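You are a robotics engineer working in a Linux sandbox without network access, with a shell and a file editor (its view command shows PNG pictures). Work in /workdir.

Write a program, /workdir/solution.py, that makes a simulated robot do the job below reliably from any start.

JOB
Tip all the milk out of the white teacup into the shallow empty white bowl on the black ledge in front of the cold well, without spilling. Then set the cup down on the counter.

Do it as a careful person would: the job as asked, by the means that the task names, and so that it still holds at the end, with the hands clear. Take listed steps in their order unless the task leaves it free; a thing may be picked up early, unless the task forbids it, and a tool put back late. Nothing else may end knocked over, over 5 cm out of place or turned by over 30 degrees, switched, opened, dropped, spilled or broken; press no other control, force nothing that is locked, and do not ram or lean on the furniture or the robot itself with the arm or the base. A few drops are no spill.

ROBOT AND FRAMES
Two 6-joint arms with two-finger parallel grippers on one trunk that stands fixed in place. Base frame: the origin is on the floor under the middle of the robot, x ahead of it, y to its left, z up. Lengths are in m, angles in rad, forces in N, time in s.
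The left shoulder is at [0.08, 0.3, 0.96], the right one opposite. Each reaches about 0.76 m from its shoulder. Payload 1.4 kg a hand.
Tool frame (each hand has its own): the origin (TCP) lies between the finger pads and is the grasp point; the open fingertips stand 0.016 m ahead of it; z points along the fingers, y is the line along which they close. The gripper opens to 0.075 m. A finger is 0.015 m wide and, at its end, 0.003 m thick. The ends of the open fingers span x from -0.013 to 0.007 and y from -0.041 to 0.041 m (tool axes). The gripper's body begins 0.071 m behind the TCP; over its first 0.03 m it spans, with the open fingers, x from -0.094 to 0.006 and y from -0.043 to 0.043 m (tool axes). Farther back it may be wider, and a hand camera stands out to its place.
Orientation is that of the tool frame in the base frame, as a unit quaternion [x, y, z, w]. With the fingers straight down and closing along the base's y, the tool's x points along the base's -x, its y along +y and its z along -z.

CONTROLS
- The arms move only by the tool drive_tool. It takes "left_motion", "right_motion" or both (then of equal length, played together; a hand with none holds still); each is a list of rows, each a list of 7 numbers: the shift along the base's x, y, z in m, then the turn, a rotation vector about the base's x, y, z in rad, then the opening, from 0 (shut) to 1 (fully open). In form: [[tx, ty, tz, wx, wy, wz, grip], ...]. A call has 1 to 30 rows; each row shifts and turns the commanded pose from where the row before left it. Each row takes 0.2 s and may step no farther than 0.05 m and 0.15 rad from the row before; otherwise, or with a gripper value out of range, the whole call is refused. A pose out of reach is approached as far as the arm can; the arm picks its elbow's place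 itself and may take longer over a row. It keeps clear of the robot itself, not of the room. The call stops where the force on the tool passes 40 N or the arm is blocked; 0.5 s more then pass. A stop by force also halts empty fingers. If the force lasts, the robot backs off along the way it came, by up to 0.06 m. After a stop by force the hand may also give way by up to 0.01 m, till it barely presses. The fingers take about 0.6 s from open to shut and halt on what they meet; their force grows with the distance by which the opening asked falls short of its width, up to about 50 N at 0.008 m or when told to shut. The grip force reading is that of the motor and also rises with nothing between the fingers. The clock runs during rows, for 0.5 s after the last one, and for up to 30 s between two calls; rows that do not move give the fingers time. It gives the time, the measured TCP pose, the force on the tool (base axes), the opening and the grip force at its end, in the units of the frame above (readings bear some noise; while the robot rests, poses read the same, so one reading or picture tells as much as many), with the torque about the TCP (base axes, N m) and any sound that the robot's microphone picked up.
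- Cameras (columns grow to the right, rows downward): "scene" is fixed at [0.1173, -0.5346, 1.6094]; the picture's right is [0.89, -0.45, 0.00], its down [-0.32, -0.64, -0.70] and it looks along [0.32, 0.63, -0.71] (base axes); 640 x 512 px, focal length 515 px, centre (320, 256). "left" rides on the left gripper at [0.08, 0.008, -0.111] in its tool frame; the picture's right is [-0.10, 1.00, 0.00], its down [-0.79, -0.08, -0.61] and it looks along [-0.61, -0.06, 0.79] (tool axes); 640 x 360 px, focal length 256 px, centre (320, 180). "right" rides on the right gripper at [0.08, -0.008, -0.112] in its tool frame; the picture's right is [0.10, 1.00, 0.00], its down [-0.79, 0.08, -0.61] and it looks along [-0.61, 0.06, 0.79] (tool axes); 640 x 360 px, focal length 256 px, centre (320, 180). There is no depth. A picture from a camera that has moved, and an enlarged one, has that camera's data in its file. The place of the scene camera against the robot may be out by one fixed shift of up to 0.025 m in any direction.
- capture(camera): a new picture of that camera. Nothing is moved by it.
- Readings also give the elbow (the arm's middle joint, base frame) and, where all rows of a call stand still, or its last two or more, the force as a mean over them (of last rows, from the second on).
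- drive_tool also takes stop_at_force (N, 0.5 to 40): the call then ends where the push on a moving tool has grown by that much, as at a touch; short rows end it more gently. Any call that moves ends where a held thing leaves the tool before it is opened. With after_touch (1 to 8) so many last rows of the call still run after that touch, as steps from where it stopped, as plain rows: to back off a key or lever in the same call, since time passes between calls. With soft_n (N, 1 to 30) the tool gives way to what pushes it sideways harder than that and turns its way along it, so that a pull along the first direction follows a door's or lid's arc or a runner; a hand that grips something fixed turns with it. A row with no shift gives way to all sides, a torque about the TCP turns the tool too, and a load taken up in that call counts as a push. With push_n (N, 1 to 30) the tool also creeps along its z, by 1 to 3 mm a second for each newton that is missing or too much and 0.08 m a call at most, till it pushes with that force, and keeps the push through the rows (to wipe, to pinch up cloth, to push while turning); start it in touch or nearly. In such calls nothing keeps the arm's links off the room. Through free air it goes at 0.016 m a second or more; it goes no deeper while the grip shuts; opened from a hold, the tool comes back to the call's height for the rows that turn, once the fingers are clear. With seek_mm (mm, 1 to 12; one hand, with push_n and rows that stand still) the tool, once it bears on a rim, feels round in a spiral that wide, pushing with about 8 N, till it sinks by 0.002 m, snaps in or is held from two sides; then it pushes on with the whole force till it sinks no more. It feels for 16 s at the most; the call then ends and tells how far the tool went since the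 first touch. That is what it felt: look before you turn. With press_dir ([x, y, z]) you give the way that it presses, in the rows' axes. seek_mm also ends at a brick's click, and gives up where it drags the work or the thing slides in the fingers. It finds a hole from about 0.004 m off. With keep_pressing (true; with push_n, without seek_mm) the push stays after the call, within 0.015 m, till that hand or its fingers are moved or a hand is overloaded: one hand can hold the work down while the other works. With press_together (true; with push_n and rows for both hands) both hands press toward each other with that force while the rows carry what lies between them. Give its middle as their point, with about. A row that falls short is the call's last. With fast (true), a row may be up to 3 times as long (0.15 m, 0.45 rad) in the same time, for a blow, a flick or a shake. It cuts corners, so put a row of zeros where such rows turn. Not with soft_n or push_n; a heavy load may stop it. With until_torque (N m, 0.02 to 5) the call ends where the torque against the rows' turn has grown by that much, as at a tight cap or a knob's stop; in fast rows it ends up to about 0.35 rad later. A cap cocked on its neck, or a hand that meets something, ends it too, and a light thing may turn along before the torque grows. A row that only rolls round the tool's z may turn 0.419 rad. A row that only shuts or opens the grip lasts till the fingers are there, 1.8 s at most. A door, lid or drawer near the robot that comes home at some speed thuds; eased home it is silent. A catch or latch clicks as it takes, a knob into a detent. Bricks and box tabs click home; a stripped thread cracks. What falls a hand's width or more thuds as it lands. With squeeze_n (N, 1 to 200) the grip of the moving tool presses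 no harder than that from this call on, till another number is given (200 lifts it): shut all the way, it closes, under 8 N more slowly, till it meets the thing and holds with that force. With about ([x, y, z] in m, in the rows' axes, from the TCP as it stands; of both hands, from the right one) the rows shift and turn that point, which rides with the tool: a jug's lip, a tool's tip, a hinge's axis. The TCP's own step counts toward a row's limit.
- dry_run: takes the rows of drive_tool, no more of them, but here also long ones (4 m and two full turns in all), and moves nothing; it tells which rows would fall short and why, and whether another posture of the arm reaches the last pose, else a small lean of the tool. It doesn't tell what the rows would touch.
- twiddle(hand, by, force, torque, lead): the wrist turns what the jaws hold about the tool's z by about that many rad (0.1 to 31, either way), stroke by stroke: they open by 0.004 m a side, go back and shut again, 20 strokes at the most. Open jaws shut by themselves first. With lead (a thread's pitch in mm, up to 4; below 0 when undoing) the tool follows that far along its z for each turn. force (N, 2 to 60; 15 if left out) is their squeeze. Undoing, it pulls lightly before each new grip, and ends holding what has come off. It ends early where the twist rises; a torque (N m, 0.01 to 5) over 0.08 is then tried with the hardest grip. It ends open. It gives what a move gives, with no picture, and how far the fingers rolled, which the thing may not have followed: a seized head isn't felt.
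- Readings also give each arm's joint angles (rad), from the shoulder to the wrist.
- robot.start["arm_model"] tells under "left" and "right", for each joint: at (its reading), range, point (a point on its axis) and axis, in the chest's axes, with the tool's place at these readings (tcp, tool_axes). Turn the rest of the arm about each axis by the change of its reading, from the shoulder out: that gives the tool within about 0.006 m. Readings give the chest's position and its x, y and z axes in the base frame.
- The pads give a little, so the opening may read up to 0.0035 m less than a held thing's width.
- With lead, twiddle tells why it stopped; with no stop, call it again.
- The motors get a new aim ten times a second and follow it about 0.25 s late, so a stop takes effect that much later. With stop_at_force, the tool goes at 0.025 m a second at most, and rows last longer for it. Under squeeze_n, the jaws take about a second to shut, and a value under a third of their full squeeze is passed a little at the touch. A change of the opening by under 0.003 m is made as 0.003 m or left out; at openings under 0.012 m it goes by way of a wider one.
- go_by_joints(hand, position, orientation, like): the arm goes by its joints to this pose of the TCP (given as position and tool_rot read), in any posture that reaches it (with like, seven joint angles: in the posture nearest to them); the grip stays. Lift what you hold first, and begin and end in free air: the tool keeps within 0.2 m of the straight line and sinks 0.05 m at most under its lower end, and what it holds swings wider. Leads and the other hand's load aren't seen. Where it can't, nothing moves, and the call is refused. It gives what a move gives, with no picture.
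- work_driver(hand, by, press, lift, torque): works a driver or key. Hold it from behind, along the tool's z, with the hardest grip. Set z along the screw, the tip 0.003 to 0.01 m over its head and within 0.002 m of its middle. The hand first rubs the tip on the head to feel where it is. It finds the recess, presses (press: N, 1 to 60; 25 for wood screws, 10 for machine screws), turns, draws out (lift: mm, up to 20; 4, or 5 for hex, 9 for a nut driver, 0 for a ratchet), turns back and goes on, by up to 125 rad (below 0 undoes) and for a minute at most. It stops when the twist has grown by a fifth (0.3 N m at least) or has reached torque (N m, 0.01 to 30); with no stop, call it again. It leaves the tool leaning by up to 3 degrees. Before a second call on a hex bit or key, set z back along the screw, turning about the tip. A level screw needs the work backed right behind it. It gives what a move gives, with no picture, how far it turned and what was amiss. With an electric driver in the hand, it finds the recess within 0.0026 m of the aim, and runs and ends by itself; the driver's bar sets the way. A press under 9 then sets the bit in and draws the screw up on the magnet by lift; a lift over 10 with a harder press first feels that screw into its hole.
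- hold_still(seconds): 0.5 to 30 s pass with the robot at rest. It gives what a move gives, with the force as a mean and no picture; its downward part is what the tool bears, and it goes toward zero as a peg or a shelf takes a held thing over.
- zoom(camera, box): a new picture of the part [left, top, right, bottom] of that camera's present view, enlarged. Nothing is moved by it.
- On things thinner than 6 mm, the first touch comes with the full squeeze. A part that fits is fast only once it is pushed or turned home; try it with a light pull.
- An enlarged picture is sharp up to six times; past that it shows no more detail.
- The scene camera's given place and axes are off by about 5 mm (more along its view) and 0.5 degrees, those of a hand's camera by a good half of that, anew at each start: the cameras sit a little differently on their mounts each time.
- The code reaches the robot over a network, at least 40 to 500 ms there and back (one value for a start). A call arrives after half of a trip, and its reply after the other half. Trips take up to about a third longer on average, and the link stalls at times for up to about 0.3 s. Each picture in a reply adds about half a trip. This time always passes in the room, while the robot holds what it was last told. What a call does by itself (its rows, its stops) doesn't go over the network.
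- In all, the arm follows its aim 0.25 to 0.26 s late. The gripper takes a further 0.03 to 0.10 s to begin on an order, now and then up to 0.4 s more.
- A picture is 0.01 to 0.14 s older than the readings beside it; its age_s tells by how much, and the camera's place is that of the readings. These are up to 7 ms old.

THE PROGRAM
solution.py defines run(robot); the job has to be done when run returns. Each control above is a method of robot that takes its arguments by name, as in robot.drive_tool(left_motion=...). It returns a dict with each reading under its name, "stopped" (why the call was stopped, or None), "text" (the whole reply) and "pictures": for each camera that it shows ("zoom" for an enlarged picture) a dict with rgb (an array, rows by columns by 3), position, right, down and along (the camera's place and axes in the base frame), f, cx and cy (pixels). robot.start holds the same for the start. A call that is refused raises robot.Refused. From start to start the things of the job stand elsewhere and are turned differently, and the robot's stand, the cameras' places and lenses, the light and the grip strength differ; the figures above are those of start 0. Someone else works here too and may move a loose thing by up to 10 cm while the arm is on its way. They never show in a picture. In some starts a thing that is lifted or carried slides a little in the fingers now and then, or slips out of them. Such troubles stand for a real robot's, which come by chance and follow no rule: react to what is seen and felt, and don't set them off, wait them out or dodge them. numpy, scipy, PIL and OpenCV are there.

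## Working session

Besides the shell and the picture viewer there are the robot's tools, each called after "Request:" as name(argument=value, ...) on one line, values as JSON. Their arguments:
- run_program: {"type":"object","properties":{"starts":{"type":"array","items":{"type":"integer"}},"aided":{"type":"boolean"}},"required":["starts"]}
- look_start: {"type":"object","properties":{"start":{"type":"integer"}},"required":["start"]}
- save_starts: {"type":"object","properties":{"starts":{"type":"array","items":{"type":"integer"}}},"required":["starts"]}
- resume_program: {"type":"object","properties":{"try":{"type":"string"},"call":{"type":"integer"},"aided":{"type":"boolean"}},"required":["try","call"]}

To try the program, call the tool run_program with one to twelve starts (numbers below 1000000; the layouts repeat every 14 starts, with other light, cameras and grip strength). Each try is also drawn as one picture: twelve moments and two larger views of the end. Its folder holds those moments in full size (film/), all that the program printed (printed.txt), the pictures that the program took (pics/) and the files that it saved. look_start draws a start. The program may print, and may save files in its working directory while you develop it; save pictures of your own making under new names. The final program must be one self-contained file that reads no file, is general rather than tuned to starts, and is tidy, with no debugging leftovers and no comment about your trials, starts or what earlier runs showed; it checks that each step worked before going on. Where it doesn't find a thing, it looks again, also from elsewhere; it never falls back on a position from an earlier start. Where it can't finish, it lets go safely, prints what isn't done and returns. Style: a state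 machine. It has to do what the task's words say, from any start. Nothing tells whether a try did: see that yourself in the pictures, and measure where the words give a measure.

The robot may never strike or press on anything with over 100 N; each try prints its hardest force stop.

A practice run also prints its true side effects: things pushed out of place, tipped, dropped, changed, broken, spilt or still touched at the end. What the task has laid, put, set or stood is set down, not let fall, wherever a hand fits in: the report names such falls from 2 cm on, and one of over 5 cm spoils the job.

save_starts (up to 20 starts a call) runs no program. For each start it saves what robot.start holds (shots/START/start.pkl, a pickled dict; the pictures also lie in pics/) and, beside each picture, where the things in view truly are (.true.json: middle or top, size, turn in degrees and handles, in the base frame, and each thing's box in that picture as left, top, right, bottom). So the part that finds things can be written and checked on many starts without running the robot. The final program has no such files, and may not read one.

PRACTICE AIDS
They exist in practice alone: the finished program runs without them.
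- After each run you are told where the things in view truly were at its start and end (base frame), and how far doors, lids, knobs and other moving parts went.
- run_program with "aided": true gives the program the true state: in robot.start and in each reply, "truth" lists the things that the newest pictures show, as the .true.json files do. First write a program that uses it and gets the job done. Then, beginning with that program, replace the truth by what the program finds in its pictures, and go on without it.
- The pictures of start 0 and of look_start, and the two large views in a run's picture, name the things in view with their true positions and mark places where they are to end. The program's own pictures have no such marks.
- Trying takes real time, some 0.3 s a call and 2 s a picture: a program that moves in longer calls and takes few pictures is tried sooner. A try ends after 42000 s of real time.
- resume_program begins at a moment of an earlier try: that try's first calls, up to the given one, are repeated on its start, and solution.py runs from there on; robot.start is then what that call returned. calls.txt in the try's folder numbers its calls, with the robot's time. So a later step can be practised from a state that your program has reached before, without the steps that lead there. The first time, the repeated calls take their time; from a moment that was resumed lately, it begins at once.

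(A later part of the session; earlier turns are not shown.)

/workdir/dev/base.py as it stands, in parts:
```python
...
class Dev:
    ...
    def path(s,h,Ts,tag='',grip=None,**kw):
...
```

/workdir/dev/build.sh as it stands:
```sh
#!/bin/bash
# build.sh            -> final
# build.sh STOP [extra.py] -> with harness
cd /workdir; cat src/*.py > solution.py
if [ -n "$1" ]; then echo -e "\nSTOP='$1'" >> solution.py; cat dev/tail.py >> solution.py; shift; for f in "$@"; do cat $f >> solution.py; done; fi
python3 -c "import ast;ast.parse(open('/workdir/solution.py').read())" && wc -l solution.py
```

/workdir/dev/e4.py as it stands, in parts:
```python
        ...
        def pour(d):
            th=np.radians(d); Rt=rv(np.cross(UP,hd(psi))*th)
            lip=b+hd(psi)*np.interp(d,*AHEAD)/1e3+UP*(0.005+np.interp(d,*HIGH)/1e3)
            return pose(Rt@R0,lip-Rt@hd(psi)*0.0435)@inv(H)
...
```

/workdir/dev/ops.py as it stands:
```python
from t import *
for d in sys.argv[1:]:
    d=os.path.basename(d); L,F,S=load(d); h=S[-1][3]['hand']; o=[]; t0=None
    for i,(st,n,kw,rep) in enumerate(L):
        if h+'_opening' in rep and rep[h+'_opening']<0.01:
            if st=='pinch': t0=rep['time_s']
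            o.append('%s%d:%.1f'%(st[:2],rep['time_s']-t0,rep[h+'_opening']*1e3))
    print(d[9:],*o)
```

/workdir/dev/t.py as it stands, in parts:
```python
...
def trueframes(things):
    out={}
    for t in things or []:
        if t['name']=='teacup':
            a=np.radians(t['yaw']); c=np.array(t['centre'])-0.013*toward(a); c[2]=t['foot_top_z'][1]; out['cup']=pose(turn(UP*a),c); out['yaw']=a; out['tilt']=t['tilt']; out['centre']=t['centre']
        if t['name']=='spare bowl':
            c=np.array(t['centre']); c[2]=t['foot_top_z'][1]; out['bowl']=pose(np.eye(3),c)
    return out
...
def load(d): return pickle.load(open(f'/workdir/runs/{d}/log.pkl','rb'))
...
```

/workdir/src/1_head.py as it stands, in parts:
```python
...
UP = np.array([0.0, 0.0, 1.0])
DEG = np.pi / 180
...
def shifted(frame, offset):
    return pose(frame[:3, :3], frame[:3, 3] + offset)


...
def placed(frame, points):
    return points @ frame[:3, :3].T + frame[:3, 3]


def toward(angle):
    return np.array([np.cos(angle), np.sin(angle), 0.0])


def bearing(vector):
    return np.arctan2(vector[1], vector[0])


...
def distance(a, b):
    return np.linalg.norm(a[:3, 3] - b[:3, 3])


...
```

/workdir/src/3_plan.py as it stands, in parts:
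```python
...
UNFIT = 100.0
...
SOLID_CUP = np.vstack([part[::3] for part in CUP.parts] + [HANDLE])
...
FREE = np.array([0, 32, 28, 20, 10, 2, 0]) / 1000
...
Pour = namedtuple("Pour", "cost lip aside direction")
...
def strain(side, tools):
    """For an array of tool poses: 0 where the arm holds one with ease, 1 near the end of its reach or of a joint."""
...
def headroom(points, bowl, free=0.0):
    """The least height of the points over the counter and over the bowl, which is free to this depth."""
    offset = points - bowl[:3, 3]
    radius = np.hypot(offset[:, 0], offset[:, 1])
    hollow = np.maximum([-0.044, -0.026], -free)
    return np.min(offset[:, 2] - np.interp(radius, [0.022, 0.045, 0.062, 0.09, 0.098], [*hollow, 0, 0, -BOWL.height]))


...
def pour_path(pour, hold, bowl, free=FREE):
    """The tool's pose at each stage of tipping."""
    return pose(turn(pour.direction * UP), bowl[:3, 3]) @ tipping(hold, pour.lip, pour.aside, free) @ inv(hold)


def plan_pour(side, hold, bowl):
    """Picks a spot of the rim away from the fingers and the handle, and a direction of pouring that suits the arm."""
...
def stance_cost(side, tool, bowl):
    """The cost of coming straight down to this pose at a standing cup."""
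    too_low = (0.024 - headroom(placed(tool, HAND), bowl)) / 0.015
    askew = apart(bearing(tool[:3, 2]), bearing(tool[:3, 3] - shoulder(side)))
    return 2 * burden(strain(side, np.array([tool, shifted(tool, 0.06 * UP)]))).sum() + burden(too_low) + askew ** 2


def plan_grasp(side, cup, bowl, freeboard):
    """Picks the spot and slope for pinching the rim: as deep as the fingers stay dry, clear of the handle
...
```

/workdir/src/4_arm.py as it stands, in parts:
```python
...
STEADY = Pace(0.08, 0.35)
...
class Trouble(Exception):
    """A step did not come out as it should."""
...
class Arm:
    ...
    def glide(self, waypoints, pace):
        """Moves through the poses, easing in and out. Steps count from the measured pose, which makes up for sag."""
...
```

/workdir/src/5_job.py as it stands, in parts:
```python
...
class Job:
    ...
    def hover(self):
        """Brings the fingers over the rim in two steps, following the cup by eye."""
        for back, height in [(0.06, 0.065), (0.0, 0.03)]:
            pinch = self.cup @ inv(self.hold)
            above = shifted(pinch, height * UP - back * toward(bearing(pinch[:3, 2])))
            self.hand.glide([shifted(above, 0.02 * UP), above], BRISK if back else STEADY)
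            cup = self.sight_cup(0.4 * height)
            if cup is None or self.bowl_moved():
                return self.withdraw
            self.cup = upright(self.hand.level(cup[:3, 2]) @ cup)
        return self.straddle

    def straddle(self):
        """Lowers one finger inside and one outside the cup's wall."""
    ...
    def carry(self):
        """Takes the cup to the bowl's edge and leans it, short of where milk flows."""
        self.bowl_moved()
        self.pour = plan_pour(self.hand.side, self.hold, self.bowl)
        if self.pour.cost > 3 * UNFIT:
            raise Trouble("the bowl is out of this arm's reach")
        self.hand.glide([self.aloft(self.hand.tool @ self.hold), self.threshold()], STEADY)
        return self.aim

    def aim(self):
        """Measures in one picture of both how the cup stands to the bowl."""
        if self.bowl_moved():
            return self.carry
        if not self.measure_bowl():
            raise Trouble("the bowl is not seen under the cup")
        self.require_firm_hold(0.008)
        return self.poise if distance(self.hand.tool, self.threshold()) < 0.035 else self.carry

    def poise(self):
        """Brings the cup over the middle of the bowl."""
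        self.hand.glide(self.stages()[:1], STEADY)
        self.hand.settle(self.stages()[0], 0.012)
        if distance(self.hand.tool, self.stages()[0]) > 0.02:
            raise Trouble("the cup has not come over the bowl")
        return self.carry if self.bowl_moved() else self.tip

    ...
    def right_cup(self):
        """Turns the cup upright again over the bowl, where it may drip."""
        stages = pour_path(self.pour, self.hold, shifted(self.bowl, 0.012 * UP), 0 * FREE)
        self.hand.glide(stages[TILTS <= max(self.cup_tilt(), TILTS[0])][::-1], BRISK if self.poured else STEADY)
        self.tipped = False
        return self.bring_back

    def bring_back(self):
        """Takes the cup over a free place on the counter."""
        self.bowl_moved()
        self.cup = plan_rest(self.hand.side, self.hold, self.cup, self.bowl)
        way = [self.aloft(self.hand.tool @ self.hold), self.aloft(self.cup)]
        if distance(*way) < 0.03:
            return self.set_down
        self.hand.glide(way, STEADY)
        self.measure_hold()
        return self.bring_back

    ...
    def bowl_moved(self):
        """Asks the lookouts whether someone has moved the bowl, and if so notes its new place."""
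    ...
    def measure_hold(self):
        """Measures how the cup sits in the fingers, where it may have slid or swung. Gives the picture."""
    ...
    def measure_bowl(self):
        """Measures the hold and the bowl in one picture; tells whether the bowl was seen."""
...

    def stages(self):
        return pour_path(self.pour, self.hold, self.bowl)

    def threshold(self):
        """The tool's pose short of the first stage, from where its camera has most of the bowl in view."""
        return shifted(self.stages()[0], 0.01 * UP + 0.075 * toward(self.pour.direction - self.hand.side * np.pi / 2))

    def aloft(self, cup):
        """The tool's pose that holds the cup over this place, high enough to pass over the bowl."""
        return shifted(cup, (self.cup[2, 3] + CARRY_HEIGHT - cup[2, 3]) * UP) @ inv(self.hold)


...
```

```bash
cd /workdir/dev; python3 ops.py ../runs/012*; python3 pour.py 012_start45 29 44 | grep -v ' l bowl'; python3 summ.py ../runs/012*; python3 - <<'EOF'
from t import *
for d in ('012_start46','012_start45'):
    L,F,S=load(d); last=None
    for i in range(len(L)):
        c=trueframes(L[i][3].get('truth')).get('centre')
        if c and (last is None or np.linalg.norm(np.subtract(c,last))>0.02) and i<25: print(i,L[i][0],c); last=c
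    for n,i,t,s in S:
        if n in('hover','lift','aim','tip','set_down'):
            T=s['cup']@inv(s['hold']); print(n,s['cup'][:3,3]*1e3,s['bowl'][:3,3]*1e3,'head %.0f pitch %.0f'%(bearing(T[:3,2])/DEG,np.arccos(-T[2,2])/DEG),s['pour'] and (round(s['pour'][0],1),round((s['pour'][1]-bearing(inv(s['hold'])[:3,3])-np.pi)/DEG),s['pour'][2]*1e3,round(s['pour'][3]/DEG),strain(-1,pour_path(Pour(*s['pour']),s['hold'],s['bowl']))),Rotation.from_matrix(s['skew'][:3,:3]).as_rotvec()/DEG)
EOF
```

```text
37 pi0:6.2 li2:6.2 li5:6.2 ca10:6.2 po13:6.2 ti19:6.2 dr23:6.2 dr25:5.9 ri30:5.7 br35:5.7 se38:5.7 se39:5.7 se40:5.7 se42:5.7
42 pi0:5.9 li2:5.9 li5:5.9 ca8:5.9 po11:5.9 ti18:5.6 dr21:5.6 dr24:5.6 ri28:5.6 br32:5.6 se35:5.6 se36:5.6 se37:5.6 se39:5.6
43 pi0:5.9 li2:5.9 li6:5.9 ca10:5.9 po13:5.9 ti19:5.6 dr23:5.6 dr26:5.6 ri30:5.6 br34:5.6 se37:5.6 se38:5.6 se40:5.6 se41:5.6
44 pi0:6.8 li2:6.4 li5:6.4 ca9:6.4 po11:6.4 ti17:6.2 dr20:6.2 dr23:6.2 ri27:6.2 br31:6.2 se33:6.2 se35:6.2 se36:6.2 se38:6.2
45 pi0:5.9 li2:5.9 li6:5.4 ca10:5.4 po13:5.4 ti20:5.3 dr24:5.3 dr26:5.3 ri30:5.3 br35:5.3 se38:5.1 se39:5.1 se41:5.1 se42:5.1
46 pi0:6.6 li2:6.5 li6:6.5 ca11:6.5 po14:5.8 ti20:5.1 dr24:4.9 dr27:4.9 ri32:4.8 br36:4.8 se39:4.8 se41:4.8 se42:4.8 se44:4.8
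    29 r cup hold [-2.8 40.6  4.3] axis [-52.7   7.8 -36.2] tilt 3 depth -5.2 a0.82 v0.69
31 carry 46.6 n 16 miss [ 2 -3 10] [3 1 0] str 0.1 op 5.4 F [-10  -5  -8] cup [ 514  -11 1021] 13 bowl [577  79 951]
    33 r cup hold [-2.1 39.7  2.3] axis [-49.5   6.9 -39.6] tilt 11 depth -5.0 a0.89 v0.62
    33 r bowl [ 1  2 -8] [ 2.3 -1.2] a0.96 v0.52
34 poise 49.6 n 8 miss [-5 -5  0] [1 0 0] str 1.2 op 5.4 F [-6 -4 -5] cup [563  54 997] 16 bowl [577  79 951]
36 tip 56.2 n 27 miss [ 6  4 -3] [-1  1  3] str 0.2 op 5.3 F [ 5  6 -2] cup [576  59 994] 75 bowl [577  79 951]
    37 r cup hold [-1.7 38.7 -0.5] axis [-49.5   6.8 -39.7] tilt 74 depth -6.2 a0.74 v0.64
    37 r bowl [ 12   1 -12] [ 1.1 -0.9] a1.00 v0.30
38 drain 59.9 n 12 miss [ 2 -4 13] [ 1 -1  1] str 0.7 op 5.3 F [-1 -4  0] cup [ 570   52 1024] 110 bowl [577  79 951]
    40 r cup hold [-2.  39.8  4.2] axis [-47.9   4.1 -41.8] tilt 108 depth -1.6 a0.66 v0.66
41 right 66.4 n 18 miss [-13  32  10] [-24 -24   0] str 1.2 op 5.3 F [-5 -5 -2] cup [ 575   70 1010] 51 bowl [577  79 951]
43 bring 71.6 n 20 miss [  0  -1 -10] [-2  2 -2] str 0.8 op 5.3 F [6 3 0] cup [ 596 -130  996] 8 bowl [577  79 951]
    44 r cup hold [-2.2 40.5  2.7] axis [-52.4   7.1 -36.7] tilt 8 depth -5.2 a0.95 v0.59
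37 r pi -7.0/56/6.2 g52 h4 | li -7.7/55/6.2 | li -7.6/56/6.2 | ai -7.1/57/6.2 | ti -7.3/57/6.2 | dr -7.5/56/5.9 | br -6.6/55/5.7
      aim -8,11,0>0,4,5 a0.96 v0.63 | tip 0,4,5>1,5,9 a0.99 v0.74
42 r pi -6.2/55/5.9 g50 h16 | li -6.0/55/5.9 | li -6.0/55/5.9 | ai -6.4/55/5.9 | ti -5.3/57/5.6 | dr -6.1/56/5.6 | br -6.1/55/5.6
      aim 3,-2,-3>5,1,0 a0.91 v0.61 | tip 5,1,0>4,0,2 a1.00 v0.31
43 r pi -5.6/55/5.9 g56 h0 | li -5.9/55/5.9 | li -6.1/55/5.9 | ai -5.9/55/5.9 | ti -5.7/56/5.6 | dr -5.0/58/5.6 | br -5.8/56/5.6
      aim -7,6,-4>1,1,-1 a0.99 v0.62 | tip 1,1,-1>6,-6,4 a1.00 v0.20
44 r pi -5.7/54/6.8 g56 h1 | li -6.1/54/6.4 | li -6.5/55/6.4 | ai -6.3/53/6.4 | ti -6.8/54/6.2 | dr -6.6/54/6.2 | br -6.6/55/6.2
      aim -4,6,-5>-1,2,-4 a0.96 v0.53 | tip -1,2,-4>3,0,0 a1.00 v0.28
45 r pi -7.0/55/5.9 g53 h3 | li -6.1/56/5.9 | li -5.2/53/5.4 | ai -5.0/50/5.4 | ti -6.2/50/5.3 | dr -1.6/48/5.3 | br -5.2/53/5.3
      aim -1,-2,-10>1,2,-8 a0.96 v0.52 | tip 1,2,-8>12,1,-12 a1.00 v0.30
46 r pi -6.3/56/6.6 g59 h1 | li -6.4/54/6.5 | li -6.2/55/6.5 | ai -6.1/54/6.5 | ti -4.3/48/5.1 | dr -3.6/48/4.9 | br -2.8/45/4.8
      aim -5,9,-1>-2,4,1 a0.98 v0.25 | tip -2,4,1>-2,6,10 a1.00 v0.56
0 start [0.511, -0.155, 0.931]
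hover [ 524.9 -145.   958.6] [491.1   5.  949. ] head 14 pitch 56 None [-1.7  2.3  1.1]
lift [ 525.1 -152.2  967.6] [491.1   5.  949. ] head 15 pitch 56 None [-2.5  2.6  2.4]
aim [ 525.1 -152.2  967.6] [491.1   5.  949. ] head 16 pitch 55 (np.float64(0.2), 0, array([15.,  0.,  0.,  0.,  0.,  0.,  0.]), 150, array([0.1, 0. , 0. , 0. , 0. , 0. , 0.4])) [-2.5  2.6  2.4]
tip [ 525.1 -152.2  967.6] [493.6   0.  951.1] head 16 pitch 55 (np.float64(0.2), 0, array([15.,  0.,  0.,  0.,  0.,  0.,  0.]), 150, array([0.1, 0. , 0. , 0. , 0. , 0. , 0.4])) [-2.5  2.6  2.4]
set_down [ 525.1 -152.2  967.6] [493.8   1.7 960.5] head 18 pitch 45 (np.float64(0.2), 4, array([15.,  0.,  0.,  0.,  0.,  0.,  0.]), 150, array([0.9, 0.3, 0. , 0. , 0. , 0. , 0.6])) [-2.5  2.6  2.4]
0 start [0.597, -0.128, 0.932]
hover [ 610.9 -134.   948. ] [576.3  76.9 940.6] head -11 pitch 56 None [ 1.3 -2.8 -0.9]
lift [ 619.2 -135.9  951.6] [576.3  76.9 940.6] head -10 pitch 56 None [ 0.6 -2.8  0.1]
aim [ 619.2 -135.9  951.6] [576.3  76.9 940.6] head -9 pitch 54 (np.float64(1.7), 15, array([15.,  0.,  0.,  0.,  0.,  0.,  0.]), 135, array([0.8, 0.6, 0.3, 0. , 0. , 0. , 0.6])) [ 0.6 -2.8  0.1]
tip [ 619.2 -135.9  951.6] [578.2  81.2 942.7] head -10 pitch 50 (np.float64(1.7), 13, array([15.,  0.,  0.,  0.,  0.,  0.,  0.]), 135, array([1.2, 1. , 0.7, 0.4, 0. , 0. , 0.7])) [ 0.6 -2.8  0.1]
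set_down [ 619.2 -135.9  951.6] [589.   80.  938.6] head -11 pitch 53 (np.float64(1.7), 14, array([15.,  0.,  0.,  0.,  0.,  0.,  0.]), 135, array([1. , 0.8, 0.5, 0.2, 0. , 0. , 0.6])) [ 0.6 -2.8  0.1]
```

View /tmp/s.png

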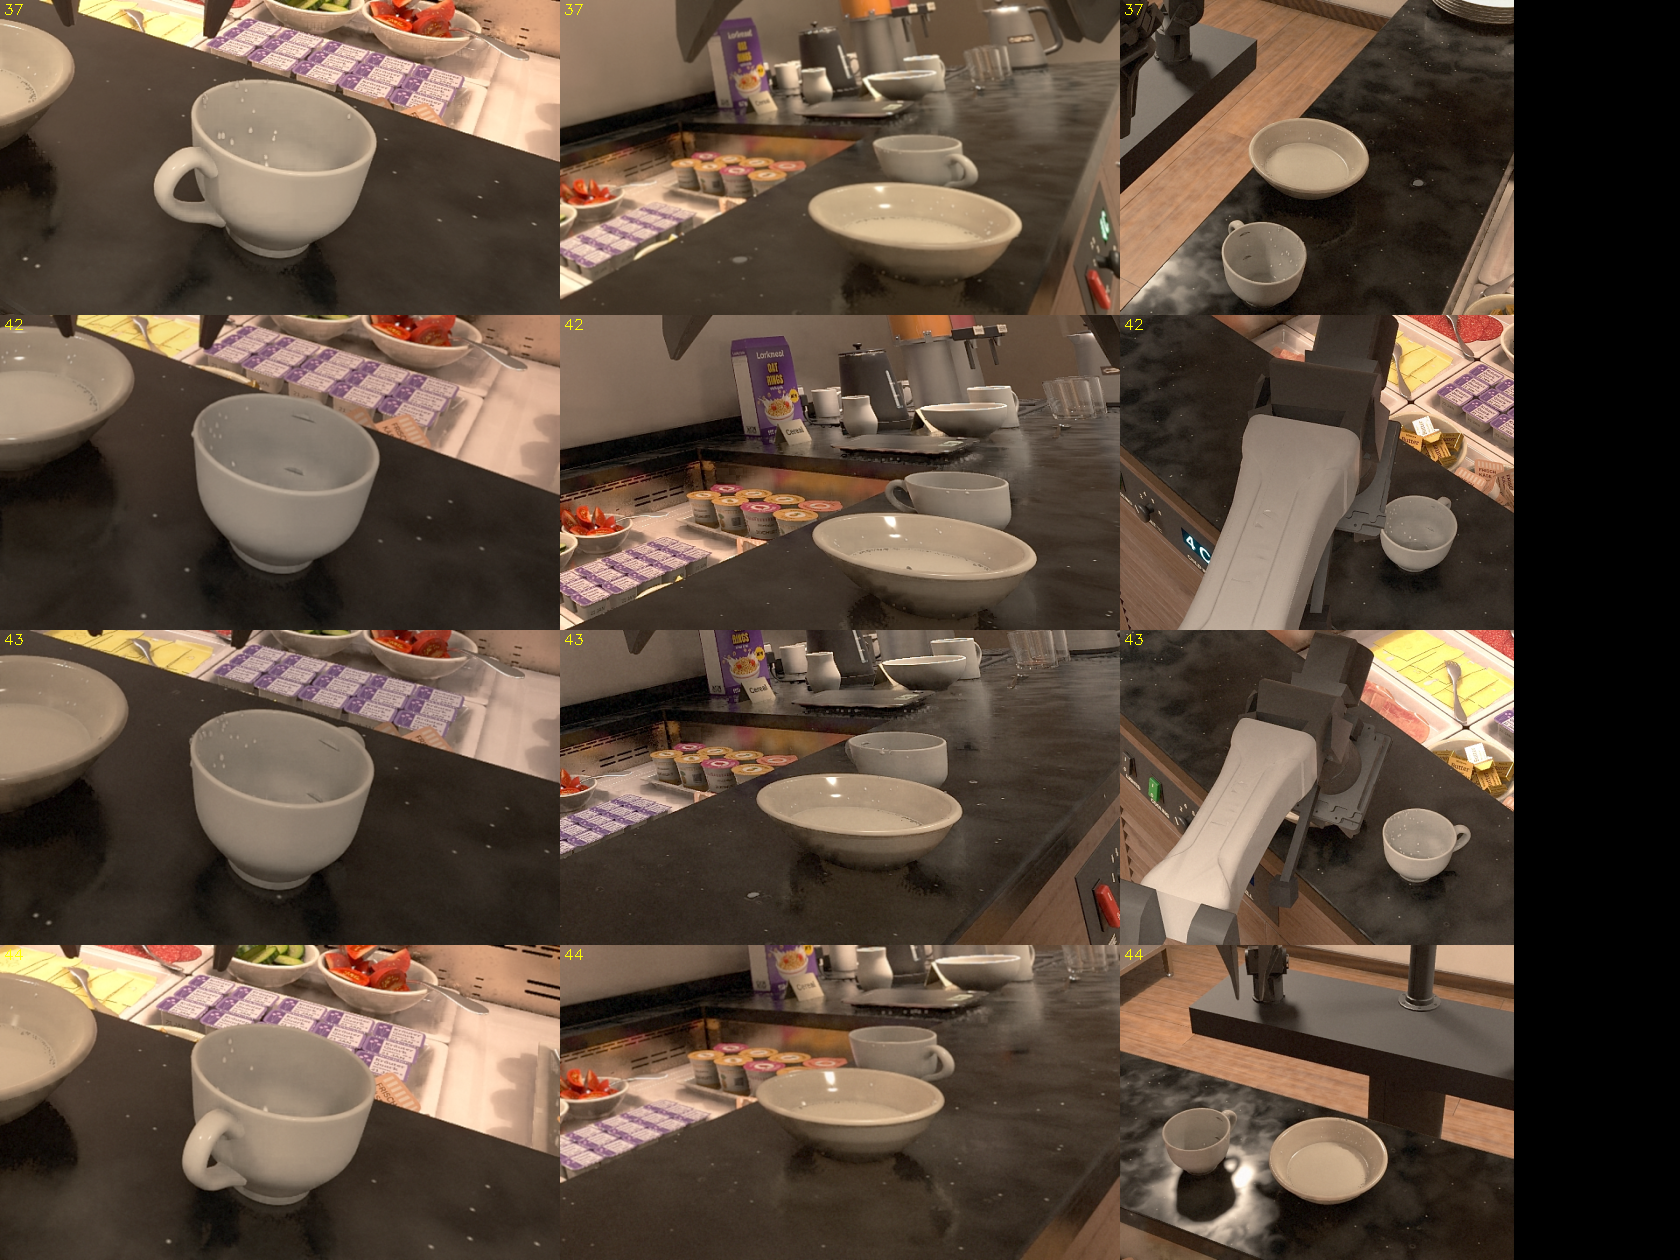

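```bash
cd /workdir/dev && python3 - <<'EOF'
from t import *
L,F,S=load('012_start46')
for n,i,t,s in S:
    if n in('bring_back','set_down','release','withdraw','inspect','finish') and i>30:
        T=s['cup']@inv(s['hold']); print(n,i,s['cup'][:3,3]*1e3,stance_cost(-1,T,s['bowl']),headroom(placed(s['cup'],SOLID_CUP),s['bowl']))
for i in range(44,len(L)): tf=trueframes(L[i][3].get('truth')); print(i,L[i][0],L[i][3].get('time_s'),tf.get('centre'),tf.get('tilt'),L[i][3].get('right_position'))
EOF
```

```text
bring_back 41 [ 525.1 -152.2  967.6] 0.005881217506389728 -0.006212534328122174
bring_back 44 [ 525.1 -152.2  967.6] 0.007718063042585915 -0.006212534328122174
set_down 45 [ 525.1 -152.2  967.6] 0.007718063042585915 -0.006212534328122174
release 49 [ 525.1 -152.2  967.6] 0.007718063042585915 -0.006212534328122174
withdraw 50 [ 525.1 -152.2  967.6] 0.007718063042585915 -0.006212534328122174
inspect 51 [ 525.1 -152.2  967.6] 0.007718063042585915 -0.006212534328122174
finish 58 [ 507.1 -238.6  963.2] 0.19433952038118077 -0.0027832823626566666
44 bring_back None [0.511, -0.151, 0.995] 4 None
45 bring_back None [0.511, -0.151, 0.995] 4 None
46 set_down 75.4 [0.504, -0.16, 0.949] 3 [0.5182, -0.1993, 0.9838]
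47 set_down 76.9 [0.504, -0.159, 0.938] 2 [0.5179, -0.1989, 0.9715]
48 set_down 78.4 [0.505, -0.158, 0.931] 2 [0.5196, -0.1957, 0.9647]
49 set_down 79.9 [0.512, -0.156, 0.932] 4 [0.5246, -0.1938, 0.9639]
50 release 81.2 [0.513, -0.156, 0.931] 0 [0.5241, -0.1939, 0.954]
51 withdraw 84.2 [0.492, -0.235, 0.931] 0 [0.4765, -0.2093, 1.0294]
52 inspect 86.1 [0.489, -0.248, 0.931] 0 [0.3604, -0.1627, 1.0887]
53 inspect None [0.489, -0.248, 0.931] 0 None
54 inspect None [0.489, -0.248, 0.931] 0 None
55 inspect None [0.489, -0.248, 0.931] 0 None
56 inspect None [0.489, -0.248, 0.931] 0 None
57 inspect None [0.489, -0.248, 0.931] 0 None
58 inspect None [0.489, -0.248, 0.931] 0 None
59 finish 93.5 [0.489, -0.248, 0.931] 0 [0.4165, -0.2991, 1.124]
60 finish 96.2 [0.489, -0.248, 0.931] 0 [0.4165, -0.2992, 1.124]
```

```bash
cd /workdir && python3 - <<'EOF'
import sys; sys.path.append('dev'); from sub import sub
sub('src/5_job.py',
('''        self.bowl_moved()
        self.pour = plan_pour(self.hand.side, self.hold, self.bowl)
        if self.pour.cost > 3 * UNFIT:
            raise Trouble("the bowl is out of this arm's reach")
        self.hand.glide([self.aloft(self.hand.tool @ self.hold), self.threshold()], STEADY)
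''','''        self.bowl_moved()
        self.choose_pour()
        at_edge = shifted(self.stages()[0], 0.01 * UP + 0.075 * self.toward_arm())
        self.hand.glide([self.aloft(self.hand.tool @ self.hold), at_edge], STEADY)
'''),
('''"""Takes the cup to the bowl's edge and leans it, short of where milk flows."""''',
 '''"""Takes the cup to the bowl's edge, leaning short of where milk flows, so that the camera has both in view."""'''),
('''        if not self.measure_bowl():
            raise Trouble("the bowl is not seen under the cup")
''','''        expected = self.bowl
        if not self.measure_bowl():
            raise Trouble("the bowl is not seen by the cup")
'''),
("distance(self.hand.tool, self.threshold()) < 0.035","distance(self.bowl, expected) < 0.03"),
('''        self.hand.glide(self.stages()[:1], STEADY)
''','''        self.choose_pour()
        self.hand.glide(self.stages()[:1], STEADY)
        self.measure_hold()
'''),
('''        stages = pour_path(self.pour, self.hold, shifted(self.bowl, 0.012 * UP), 0 * FREE)
''','''        stages = pour_path(self.pour, self.hold, shifted(self.bowl, 0.012 * UP + 0.025 * self.toward_arm()), 0 * FREE)
'''),
('''    def threshold(self):
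        """The tool's pose short of the first stage, from where its camera has most of the bowl in view."""
        return shifted(self.stages()[0], 0.01 * UP + 0.075 * toward(self.pour.direction - self.hand.side * np.pi / 2))
''','''    def toward_arm(self):
        return toward(self.pour.direction - self.hand.side * np.pi / 2)
'''),
('''    def stages(self):''','''    def choose_pour(self):
        self.pour = plan_pour(self.hand.side, self.hold, self.bowl)
        if self.pour.cost > 3 * UNFIT:
            raise Trouble("the bowl is out of this arm's reach")

    def stages(self):'''))
EOF
cat > dev/hook_left.py <<'EOF'
_seen=Counter()
def HOOK(job,name):
    _seen[name]+=1
    if name=='choose_hand' and _seen[name]==1:
        g=job.grasp; job.grasp=lambda arm: g(arm)._replace(cost=g(arm).cost+50*(arm.side<0))
EOF
cat > dev/hook_move.py <<'EOF'
_seen=Counter()
def HOOK(job,name):
    _seen[name]+=1
    rng=np.random.default_rng(int(job.robot.start['pictures']['scene']['rgb'].sum())+len(_seen))
    if name=='straddle' and _seen[name]==1:
        d=rng.uniform(0.03,0.08)*toward(rng.uniform(2.5,6.5)); print('fake cup',d); job.cup=shifted(job.cup,d); job.hand.glide([shifted(job.hand.tool,d)],STEADY)
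    if name=='carry' and _seen[name]==1:
        d=rng.uniform(0.04,0.09)*toward(rng.uniform(1.8,4.5)); print('fake bowl',d); job.bowl=shifted(job.bowl,d); job.bowl_shift=d; _NOW['lk']=job.lookouts; job.lookouts=[]
    if name=='aim' and _seen[name]==1: job.lookouts=_NOW['lk']
EOF
dev/build.sh none dev/hook_left.py; cd dev; python3 - <<'EOF'
from t import *
for s in range(14):
    tf=trueframes(json.load(open(f'../shots/{s}/pics/000_scene.true.json'))['things'])
    print(s,[round(float(plan_grasp(sd,tf['cup'],tf['bowl'],0.0245).cost),1) for sd in(-1,1)],end=' ')
EOF
```

```text
1070 solution.py
0 [0.4, 0.3] 1 [1.1, 0.5] 2 [0.8, 3.2] 3 [1.2, 1141.9] 4 [0.3, 2.0] 5 [1.8, 1.3] 6 [0.3, 2.1] 7 [2.2, 0.7] 8 [0.7, 1.2] 9 [0.3, 0.3] 10 [5.1, 7213.4] 11 [2.0, 622.9] 12 [2.7, 4694.8] 13 [2.5, 1.9] 
```

Request:
run_program(starts=[47,49,51], aided=true)

```text
start 47: the program ran to its end; ended at 113 s after 63 calls; force stops 0; side effects: none; picture: runs/013_start47/film.png
truly, at the start (base frame, m): teacup middle [0.556, -0.091, 0.939], turned 139.0 degrees; spare bowl middle [0.533, 0.109, 0.933], turned 19.0 degrees; cold well thermostat middle [0.347, 0.26, 0.798], turned to -25.0 degrees (shut -75.0, open 75.0); cooling switch middle [0.345, 0.346, 0.801], turned to 10.0 degrees (shut -10.0, open 10.0); fridge thermostat middle [0.405, -0.256, 0.798], turned to -25.0 degrees (shut -75.0, open 75.0); fridge switch middle [0.403, -0.171, 0.801], turned to 10.0 degrees (shut -10.0, open 10.0); canopy light switch middle [0.336, 0.42, 0.801], turned to 10.0 degrees (shut -10.0, open 10.0); butter portion middle [0.728, 0.156, 0.821], turned 116.0 degrees
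truly, at the end (base frame, m): teacup middle [0.55, -0.032, 0.939], turned 156.0 degrees; spare bowl middle [0.533, 0.109, 0.933], turned 19.0 degrees; fridge thermostat middle [0.405, -0.256, 0.798], turned to -25.0 degrees (shut -75.0, open 75.0); cooling switch middle [0.345, 0.346, 0.801], turned to 10.0 degrees (shut -10.0, open 10.0); fridge switch middle [0.403, -0.171, 0.801], turned to 10.0 degrees (shut -10.0, open 10.0); canopy light switch middle [0.336, 0.42, 0.801], turned to 10.0 degrees (shut -10.0, open 10.0)
truly, parts that move: cold well thermostat turns from -75 (shut) to 75 (open) degrees: -25 at the start, -25 to -25 on the way, -25 at the end; cooling switch turns from -10 (shut) to 10 (open) degrees: 10 at the start, 10 to 10 on the way, 10 at the end; fridge thermostat turns from -75 (shut) to 75 (open) degrees: -25 at the start, -25 to -25 on the way, -25 at the end; fridge switch turns from -10 (shut) to 10 (open) degrees: 10 at the start, 10 to 10 on the way, 10 at the end; canopy light switch turns from -10 (shut) to 10 (open) degrees: 10 at the start, 10 to 10 on the way, 10 at the end
Done: the milk is in the bowl, the cup is set down.
surv0 choo1 insp7 plan14 hove14 stra20 pinc24 lift27 carr31 aim33 pois35 tip39 drai41 righ44 brin45 brin48 set_49 rele52 with53 insp54 fini61

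start 49: the program ran to its end; ended at 107 s after 62 calls; force stops 0; side effects: none; picture: runs/013_start49/film.png
truly, at the start (base frame, m): teacup middle [0.56, -0.025, 0.937], turned -37.0 degrees; spare bowl middle [0.527, 0.16, 0.931], turned -170.0 degrees; cold well thermostat middle [0.411, 0.315, 0.796], turned to -25.0 degrees (shut -75.0, open 75.0); cooling switch middle [0.415, 0.4, 0.798], turned to 10.0 degrees (shut -10.0, open 10.0); fridge thermostat middle [0.431, -0.205, 0.796], turned to -25.0 degrees (shut -75.0, open 75.0); canopy light switch middle [0.413, 0.475, 0.798], turned to 10.0 degrees (shut -10.0, open 10.0); fridge switch middle [0.435, -0.119, 0.798], turned to 10.0 degrees (shut -10.0, open 10.0)
truly, at the end (base frame, m): teacup middle [0.567, -0.025, 0.937], turned -35.0 degrees; spare bowl middle [0.527, 0.16, 0.931], turned -170.0 degrees; fridge thermostat middle [0.431, -0.205, 0.796], turned to -25.0 degrees (shut -75.0, open 75.0); fridge switch middle [0.435, -0.119, 0.798], turned to 10.0 degrees (shut -10.0, open 10.0)
truly, parts that move: cold well thermostat turns from -75 (shut) to 75 (open) degrees: -25 at the start, -25 to -25 on the way, -25 at the end; cooling switch turns from -10 (shut) to 10 (open) degrees: 10 at the start, 10 to 10 on the way, 10 at the end; fridge thermostat turns from -75 (shut) to 75 (open) degrees: -25 at the start, -25 to -25 on the way, -25 at the end; canopy light switch turns from -10 (shut) to 10 (open) degrees: 10 at the start, 10 to 10 on the way, 10 at the end; fridge switch turns from -10 (shut) to 10 (open) degrees: 10 at the start, 10 to 10 on the way, 10 at the end
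Done: the milk is in the bowl, the cup is set down.
surv0 choo1 insp7 plan14 hove14 stra20 pinc24 lift27 carr31 aim33 pois35 tip38 drai40 righ43 brin44 brin47 set_48 rele51 with52 insp53 fini60

start 51: the program ran to its end; ended at 131 s after 90 calls; force stops 0; side effects: none; picture: runs/013_start51/film.png
truly, at the start (base frame, m): teacup middle [0.459, -0.131, 0.936], turned 149.0 degrees; spare bowl middle [0.434, 0.056, 0.93], turned 107.0 degrees; fridge thermostat middle [0.349, -0.304, 0.795], turned to -25.0 degrees (shut -75.0, open 75.0); cooling switch middle [0.369, 0.301, 0.798], turned to 10.0 degrees (shut -10.0, open 10.0); fridge switch middle [0.358, -0.219, 0.798], turned to 10.0 degrees (shut -10.0, open 10.0); canopy light switch middle [0.371, 0.376, 0.798], turned to 10.0 degrees (shut -10.0, open 10.0); cold well thermostat middle [0.36, 0.216, 0.795], turned to -25.0 degrees (shut -75.0, open 75.0); foil lid middle [0.688, -0.166, 0.833], its own corners [[0.66, -0.17, 0.835], [0.697, -0.195, 0.842], [0.717, -0.163, 0.831], [0.68, -0.14, 0.825]], 100% lying open; foil lid middle [0.718, -0.164, 0.833], its own corners [[0.707, -0.179, 0.855], [0.731, -0.142, 0.85], [0.729, -0.15, 0.811], [0.705, -0.185, 0.818]], 21% lying open; cream cheese portion middle [0.725, -0.169, 0.834], turned 56.0 degrees; foil lid middle [0.709, -0.124, 0.837], its own corners [[0.684, -0.125, 0.822], [0.699, -0.142, 0.861], [0.733, -0.124, 0.852], [0.717, -0.108, 0.814]], 64% lying open; cream cheese portion middle [0.711, -0.131, 0.833], turned -44.0 degrees; foil lid middle [0.712, -0.134, 0.817], its own corners [[0.683, -0.139, 0.816], [0.72, -0.158, 0.834], [0.74, -0.129, 0.817], [0.704, -0.111, 0.802]], 100% lying open; side plate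 middle [0.508, 0.698, 0.915], turned -109.0 degrees; side plate middle [0.508, 0.699, 0.921], turned -95.0 degrees; side plate middle [0.508, 0.698, 0.928], turned -89.0 degrees
truly, at the end (base frame, m): teacup middle [0.46, -0.116, 0.936], turned 155.0 degrees; spare bowl middle [0.434, 0.056, 0.93], turned 107.0 degrees; fridge thermostat middle [0.349, -0.304, 0.795], turned to -25.0 degrees (shut -75.0, open 75.0); fridge switch middle [0.358, -0.219, 0.798], turned to 10.0 degrees (shut -10.0, open 10.0); cooling switch middle [0.369, 0.301, 0.798], turned to 10.0 degrees (shut -10.0, open 10.0); canopy light switch middle [0.371, 0.376, 0.798], turned to 10.0 degrees (shut -10.0, open 10.0); cold well thermostat middle [0.36, 0.216, 0.795], turned to -25.0 degrees (shut -75.0, open 75.0); foil lid middle [0.688, -0.166, 0.833], its own corners [[0.66, -0.17, 0.835], [0.697, -0.195, 0.842], [0.717, -0.163, 0.831], [0.68, -0.14, 0.825]], 100% lying open; foil lid middle [0.718, -0.164, 0.833], its own corners [[0.707, -0.179, 0.855], [0.731, -0.142, 0.85], [0.729, -0.15, 0.811], [0.705, -0.185, 0.818]], 21% lying open; cream cheese portion middle [0.725, -0.169, 0.834], turned 56.0 degrees; foil lid middle [0.709, -0.124, 0.837], its own corners [[0.684, -0.125, 0.822], [0.699, -0.142, 0.861], [0.733, -0.124, 0.852], [0.717, -0.108, 0.814]], 64% lying open; cream cheese portion middle [0.711, -0.131, 0.833], turned -44.0 degrees; foil lid middle [0.738, -0.187, 0.827], its own corners [[0.717, -0.172, 0.814], [0.72, -0.208, 0.84], [0.759, -0.202, 0.839], [0.754, -0.167, 0.814]], 98% lying open; cream cheese portion middle [0.738, -0.191, 0.82], turned -82.0 degrees; side plate middle [0.508, 0.698, 0.946], turned -96.0 degrees
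truly, parts that move: fridge thermostat turns from -75 (shut) to 75 (open) degrees: -25 at the start, -25 to -25 on the way, -25 at the end; cooling switch turns from -10 (shut) to 10 (open) degrees: 10 at the start, 10 to 10 on the way, 10 at the end; fridge switch turns from -10 (shut) to 10 (open) degrees: 10 at the start, 10 to 10 on the way, 10 at the end; canopy light switch turns from -10 (shut) to 10 (open) degrees: 10 at the start, 10 to 10 on the way, 10 at the end; cold well thermostat turns from -75 (shut) to 75 (open) degrees: -25 at the start, -25 to -25 on the way, -25 at the end
Setback in lift: the cup has slid toward the tips of the fingers.
Done: the milk is in the bowl, the cup is set down.
surv0 choo1 insp7 plan14 hove14 stra20 pinc24 lift27 brin29 set_30 rele34 with35 insp36 plan43 hove43 stra49 pinc52 lift55 carr59 aim61 pois63 tip66 drai68 righ71 brin72 brin75 set_76 rele79 with80 insp81 fini88
```

```bash
cd /workdir/dev; python3 ops.py ../runs/013*; python3 summ.py ../runs/013*; cat > moves.py <<'EOF'
from t import *
for d in sys.argv[1:]:
    d=os.path.basename(d); L,F,S=load(d); h=S[-1][3]['hand']; last={}; held=False
    for i,(st,n,kw,rep) in enumerate(L):
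        tf=trueframes(rep.get('truth')); was=held; held=rep.get(h+'_opening',0.001 if held else 1)<0.01
        for k,c in (('cup',tf.get('centre')),('bowl',tf['bowl'][:3,3] if 'bowl' in tf else None)):
            if c is None: continue
            c=np.array(c)
            if k in last and np.linalg.norm(c-last[k])>(0.0035 if k=='cup' else 0.0015) and not(k=='cup' and held): print(d[9:],i,st,k,'moved',(c-last[k])*1e3,'t',rep.get('time_s'),'hand',(np.array(rep.get(h+'_position',c))-c)*1e3)
            last[k]=c
EOF
python3 moves.py ../runs/01[123]*; python3 pour.py 013_start51 24 36| grep -v ' r bowl'; python3 pour.py 013_start47 20 54 | grep -v ' r bowl'
```

```text
47 pi0:6.8 li3:6.8 li6:6.8 ca12:6.0 po15:6.0 po18:6.0 ti24:5.7 dr28:5.5 dr31:5.5 ri37:4.9 br41:4.9 se44:4.9 se46:4.9 se47:4.9
49 pi0:6.8 li2:6.8 li6:6.8 ca11:6.0 po15:6.0 ti22:5.6 dr26:4.8 dr29:4.8 ri34:4.8 br38:4.8 se42:4.4 se43:4.4 se45:4.4
51 pi0:6.8 li2:4.1 se4:4.1 se6:4.1 se7:4.1 se9:4.1 pi0:6.5 li2:6.5 li5:6.5 ca11:6.5 po14:6.5 ti21:6.5 dr24:5.4 dr27:5.4 ri31:5.4 br36:4.8 se38:4.8 se40:4.8 se41:4.8
47 l pi -8.4/54/6.8 g58 h5 | li -8.7/53/6.8 | li -8.4/54/6.8 | ai -6.0/49/6.0 | po -6.9/50/6.0 | ti -6.2/48/5.7 | dr -5.5/46/5.5 | br -4.1/44/4.9
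      aim 0,4,-3>4,1,-6 a0.96 v0.59 | tip 4,1,-6>5,-2,-3 a0.98 v0.54
49 l pi -7.8/55/6.8 g55 h4 | li -7.6/54/6.8 | li -7.9/54/6.8 | ai -5.7/49/6.0 | po -5.9/50/6.0 | ti -5.6/48/5.6 | dr -3.8/44/4.8 | br -4.6/44/4.8
      aim 2,7,-6>2,-1,-4 a0.96 v0.44 | tip 2,-1,-4>8,0,-11 a1.00 v0.56
51 l pi -7.5/55/6.8 g52 h6 | li -3.3/50/4.1 | pi -6.9/55/6.5 g52 h6 | li -7.3/55/6.5 | li -7.4/55/6.5 | ai -7.4/55/6.5 | po -7.3/55/6.5 | ti -7.1/56/6.5 | dr -5.2/51/5.4 | br -4.1/45/4.8
      aim 1,8,-5>4,3,-7 a1.00 v0.45 | tip 4,3,-7>5,2,-4 a1.00 v0.38
36 50 release cup moved [ 5.  2. -4.] t 74.4 hand [-18.6 -49.2  35.3]
37 52 release cup moved [ 3.  2. -1.] t 79.0 hand [  3.5 -46.8  23.9]
46 51 withdraw cup moved [-21. -79.   0.] t 84.2 hand [-15.5  25.7  98.4]
46 52 inspect cup moved [ -3. -13.   0.] t 86.1 hand [-128.6   85.3  157.7]
49 52 release cup moved [ 5. -2. -4.] t 90.2 hand [-5.6 53.3 21.2]
    24 l cup hold [ -6.7 -43.4   1.3] axis [-55.5  -6.4 -33.8] tilt 0 depth -9.7 a0.86 v0.76
25 pinch 38.2 n 1 miss [ 0 -1  1] [0 0 0] str 0.0 op 12.2 F [-1  1  0] cup [ 458 -129  937] 1 bowl [434  56 955]
26 pinch 39.8 n 3 miss [0 0 0] [0 0 0] str 0.0 op 6.8 F [-1  1  1] cup [ 458 -129  937] 2 bowl [434  56 955]
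    27 l cup hold [ -4.5 -40.6  -0.4] axis [-55.1  -5.  -34.5] tilt 2 depth -7.5 a0.85 v0.69
28 lift 42.4 n 8 miss [ -6   8 -26] [4 3 0] str 0.0 op 4.1 F [-4  4 -1] cup [ 455 -122  942] 5 bowl [434  56 955]
    29 l cup hold [  5.  -41.5  -0.2] axis [-49.1  -9.7 -39.3] tilt 7 depth -3.3 a0.71 v0.76
31 set_d 44.6 n 4 miss [-1  2  4] [1 0 0] str 0.0 op 4.1 F [-4  2  0] cup [ 458 -125  946] 4 bowl [434  56 955]
32 set_d 46.1 n 4 miss [ 1 -1  5] [-1  0  0] str 0.0 op 4.1 F [ 1 -2  1] cup [ 460 -129  938] 4 bowl [434  56 955]
33 set_d 47.5 n 4 miss [ 3 -5 13] [-2 -1  0] str 0.0 op 4.1 F [-4  3  1] cup [ 464 -133  938] 4 bowl [434  56 955]
34 set_d 49.0 n 4 miss [ 5 -4 13] [-2 -2  0] str 0.0 op 4.1 F [0 0 3] cup [ 464 -133  938] 4 bowl [434  56 955]
35 relea 50.3 n 2 miss [ 0  1 -2] [0 0 0] str 0.0 op 30.3 F [0 0 2] cup [ 463 -134  936] 0 bowl [434  56 955]
36 withd 53.0 n 10 miss [  0   3 -18] [2 2 0] str 0.0 op 30.3 F [ 6 -5  2] cup [ 463 -134  936] 0 bowl [434  56 955]
21 strad 39.4 n 6 miss [ 0  0 -6] [0 0 0] str 0.4 op 30.4 F [ 3 -3  2] cup [556 -91 939] 0 bowl [533 109 958]
22 strad 40.9 n 3 miss [ 0  0 -6] [0 1 0] str 0.4 op 30.4 F [-3  2 -3] cup [556 -91 939] 0 bowl [533 109 958]
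23 strad 42.4 n 3 miss [ 0  0 -2] [0 0 0] str 0.4 op 30.4 F [ 0 -1 -3] cup [556 -91 939] 0 bowl [533 109 958]
    24 l cup hold [ -6.7 -44.4   0.9] axis [-54.9  -6.4 -34.4] tilt 0 depth -10.0 a0.87 v0.90
25 pinch 44.2 n 1 miss [0 0 0] [0 0 0] str 0.4 op 12.5 F [-2  1 -1] cup [555 -88 940] 2 bowl [533 109 958]
26 pinch 45.9 n 3 miss [-1 -3  2] [-1  0  0] str 0.4 op 6.8 F [-2  1 -1] cup [555 -88 939] 2 bowl [533 109 958]
    27 l cup hold [ -3.7 -39.9  -0.7] axis [-53.2  -7.2 -35.9] tilt 2 depth -8.4 a0.80 v0.82
28 lift 48.9 n 8 miss [ -7   9 -16] [3 3 0] str 0.7 op 6.8 F [-8  5 -4] cup [547 -79 967] 3 bowl [533 109 958]
    29 l cup hold [ -3.2 -40.1  -0.7] axis [-52.7  -8.2 -36.1] tilt 4 depth -8.7 a0.87 v0.75
30 lift 52.0 n 8 miss [ 2  0 -3] [1 0 0] str 1.1 op 6.8 F [-6  5 -6] cup [ 559  -89 1010] 2 bowl [533 109 958]
    31 l cup hold [ -3.1 -39.9  -0.6] axis [-52.8  -8.1 -36. ] tilt 1 depth -8.4 a0.87 v0.75
33 carry 58.2 n 21 miss [ 4 -2  0] [-3  3  0] str 0.0 op 6.0 F [ 2 -1 -4] cup [ 489  201 1018] 12 bowl [533 109 958]
    35 l cup hold [ -3.  -40.8   2.6] axis [-48.3  -7.7 -40.7] tilt 10 depth -6.0 a0.81 v0.73
    35 l bowl [ 4  1 -6] [ 1.8 -1.8] a0.96 v0.59
36 poise 61.8 n 7 miss [-4  2 10] [ 0 -1 -1] str 0.0 op 6.0 F [-8  2 -5] cup [ 527  154 1016] 14 bowl [533 109 958]
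    37 l cup hold [ -3.  -40.5   1.7] axis [-49.1  -8.1 -39.8] tilt 14 depth -6.9 a0.87 v0.58
38 poise 64.0 n 4 miss [1 0 2] [0 0 0] str 0.0 op 6.0 F [-5  2 -4] cup [ 532  151 1008] 14 bowl [533 109 958]
40 tip 70.8 n 27 miss [ 5 -4 -9] [ 1  2 -3] str 0.0 op 5.7 F [ 4 -2 -1] cup [546 134 993] 73 bowl [533 109 958]
    41 l cup hold [ -3.8 -40.6   3.5] axis [-47.3  -8.2 -41.6] tilt 73 depth -6.2 a0.98 v0.63
    41 l bowl [ 5 -2 -3] [ 0.1 -0. ] a0.98 v0.54
42 drain 74.8 n 12 miss [ 2  1 15] [ 0 -1 -2] str 0.5 op 5.5 F [2 0 1] cup [ 534  125 1045] 111 bowl [533 109 958]
    44 l cup hold [ -3.2 -41.1   3.6] axis [-45.7  -7.9 -43.2] tilt 110 depth -5.5 a0.94 v0.60
45 right 82.9 n 19 miss [-5 -1 -2] [2 1 1] str 0.1 op 4.9 F [-5  0 -5] cup [ 509  159 1018] 14 bowl [533 109 958]
47 bring 87.1 n 14 miss [ 0  4 -2] [1 0 0] str 1.0 op 4.9 F [-6  5 -5] cup [ 558  -28 1013] 5 bowl [533 109 958]
    48 l cup hold [ -3.9 -42.1   6.4] axis [-43.   -8.3 -45.8] tilt 3 depth -4.1 a0.90 v0.59
50 set_d 90.3 n 6 miss [  1  -1 -11] [1 1 0] str 0.4 op 4.9 F [ 8 -5  1] cup [546 -27 940] 2 bowl [533 109 958]
51 set_d 92.0 n 4 miss [ 1 -2 12] [-1 -1  0] str 0.2 op 4.9 F [ 6 -4  2] cup [548 -30 940] 5 bowl [533 109 958]
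52 set_d 93.7 n 4 miss [ 2 -2 13] [-1 -1  0] str 0.2 op 4.9 F [-4  2  1] cup [548 -30 940] 5 bowl [533 109 958]
53 relea 95.1 n 2 miss [0 0 0] [0 0 0] str 0.2 op 29.9 F [ 0 -1  1] cup [550 -32 939] 0 bowl [533 109 958]
54 withd 98.1 n 10 miss [  2   2 -11] [1 1 0] str 0.1 op 29.9 F [ 9 -6  4] cup [550 -32 939] 0 bowl [533 109 958]
```

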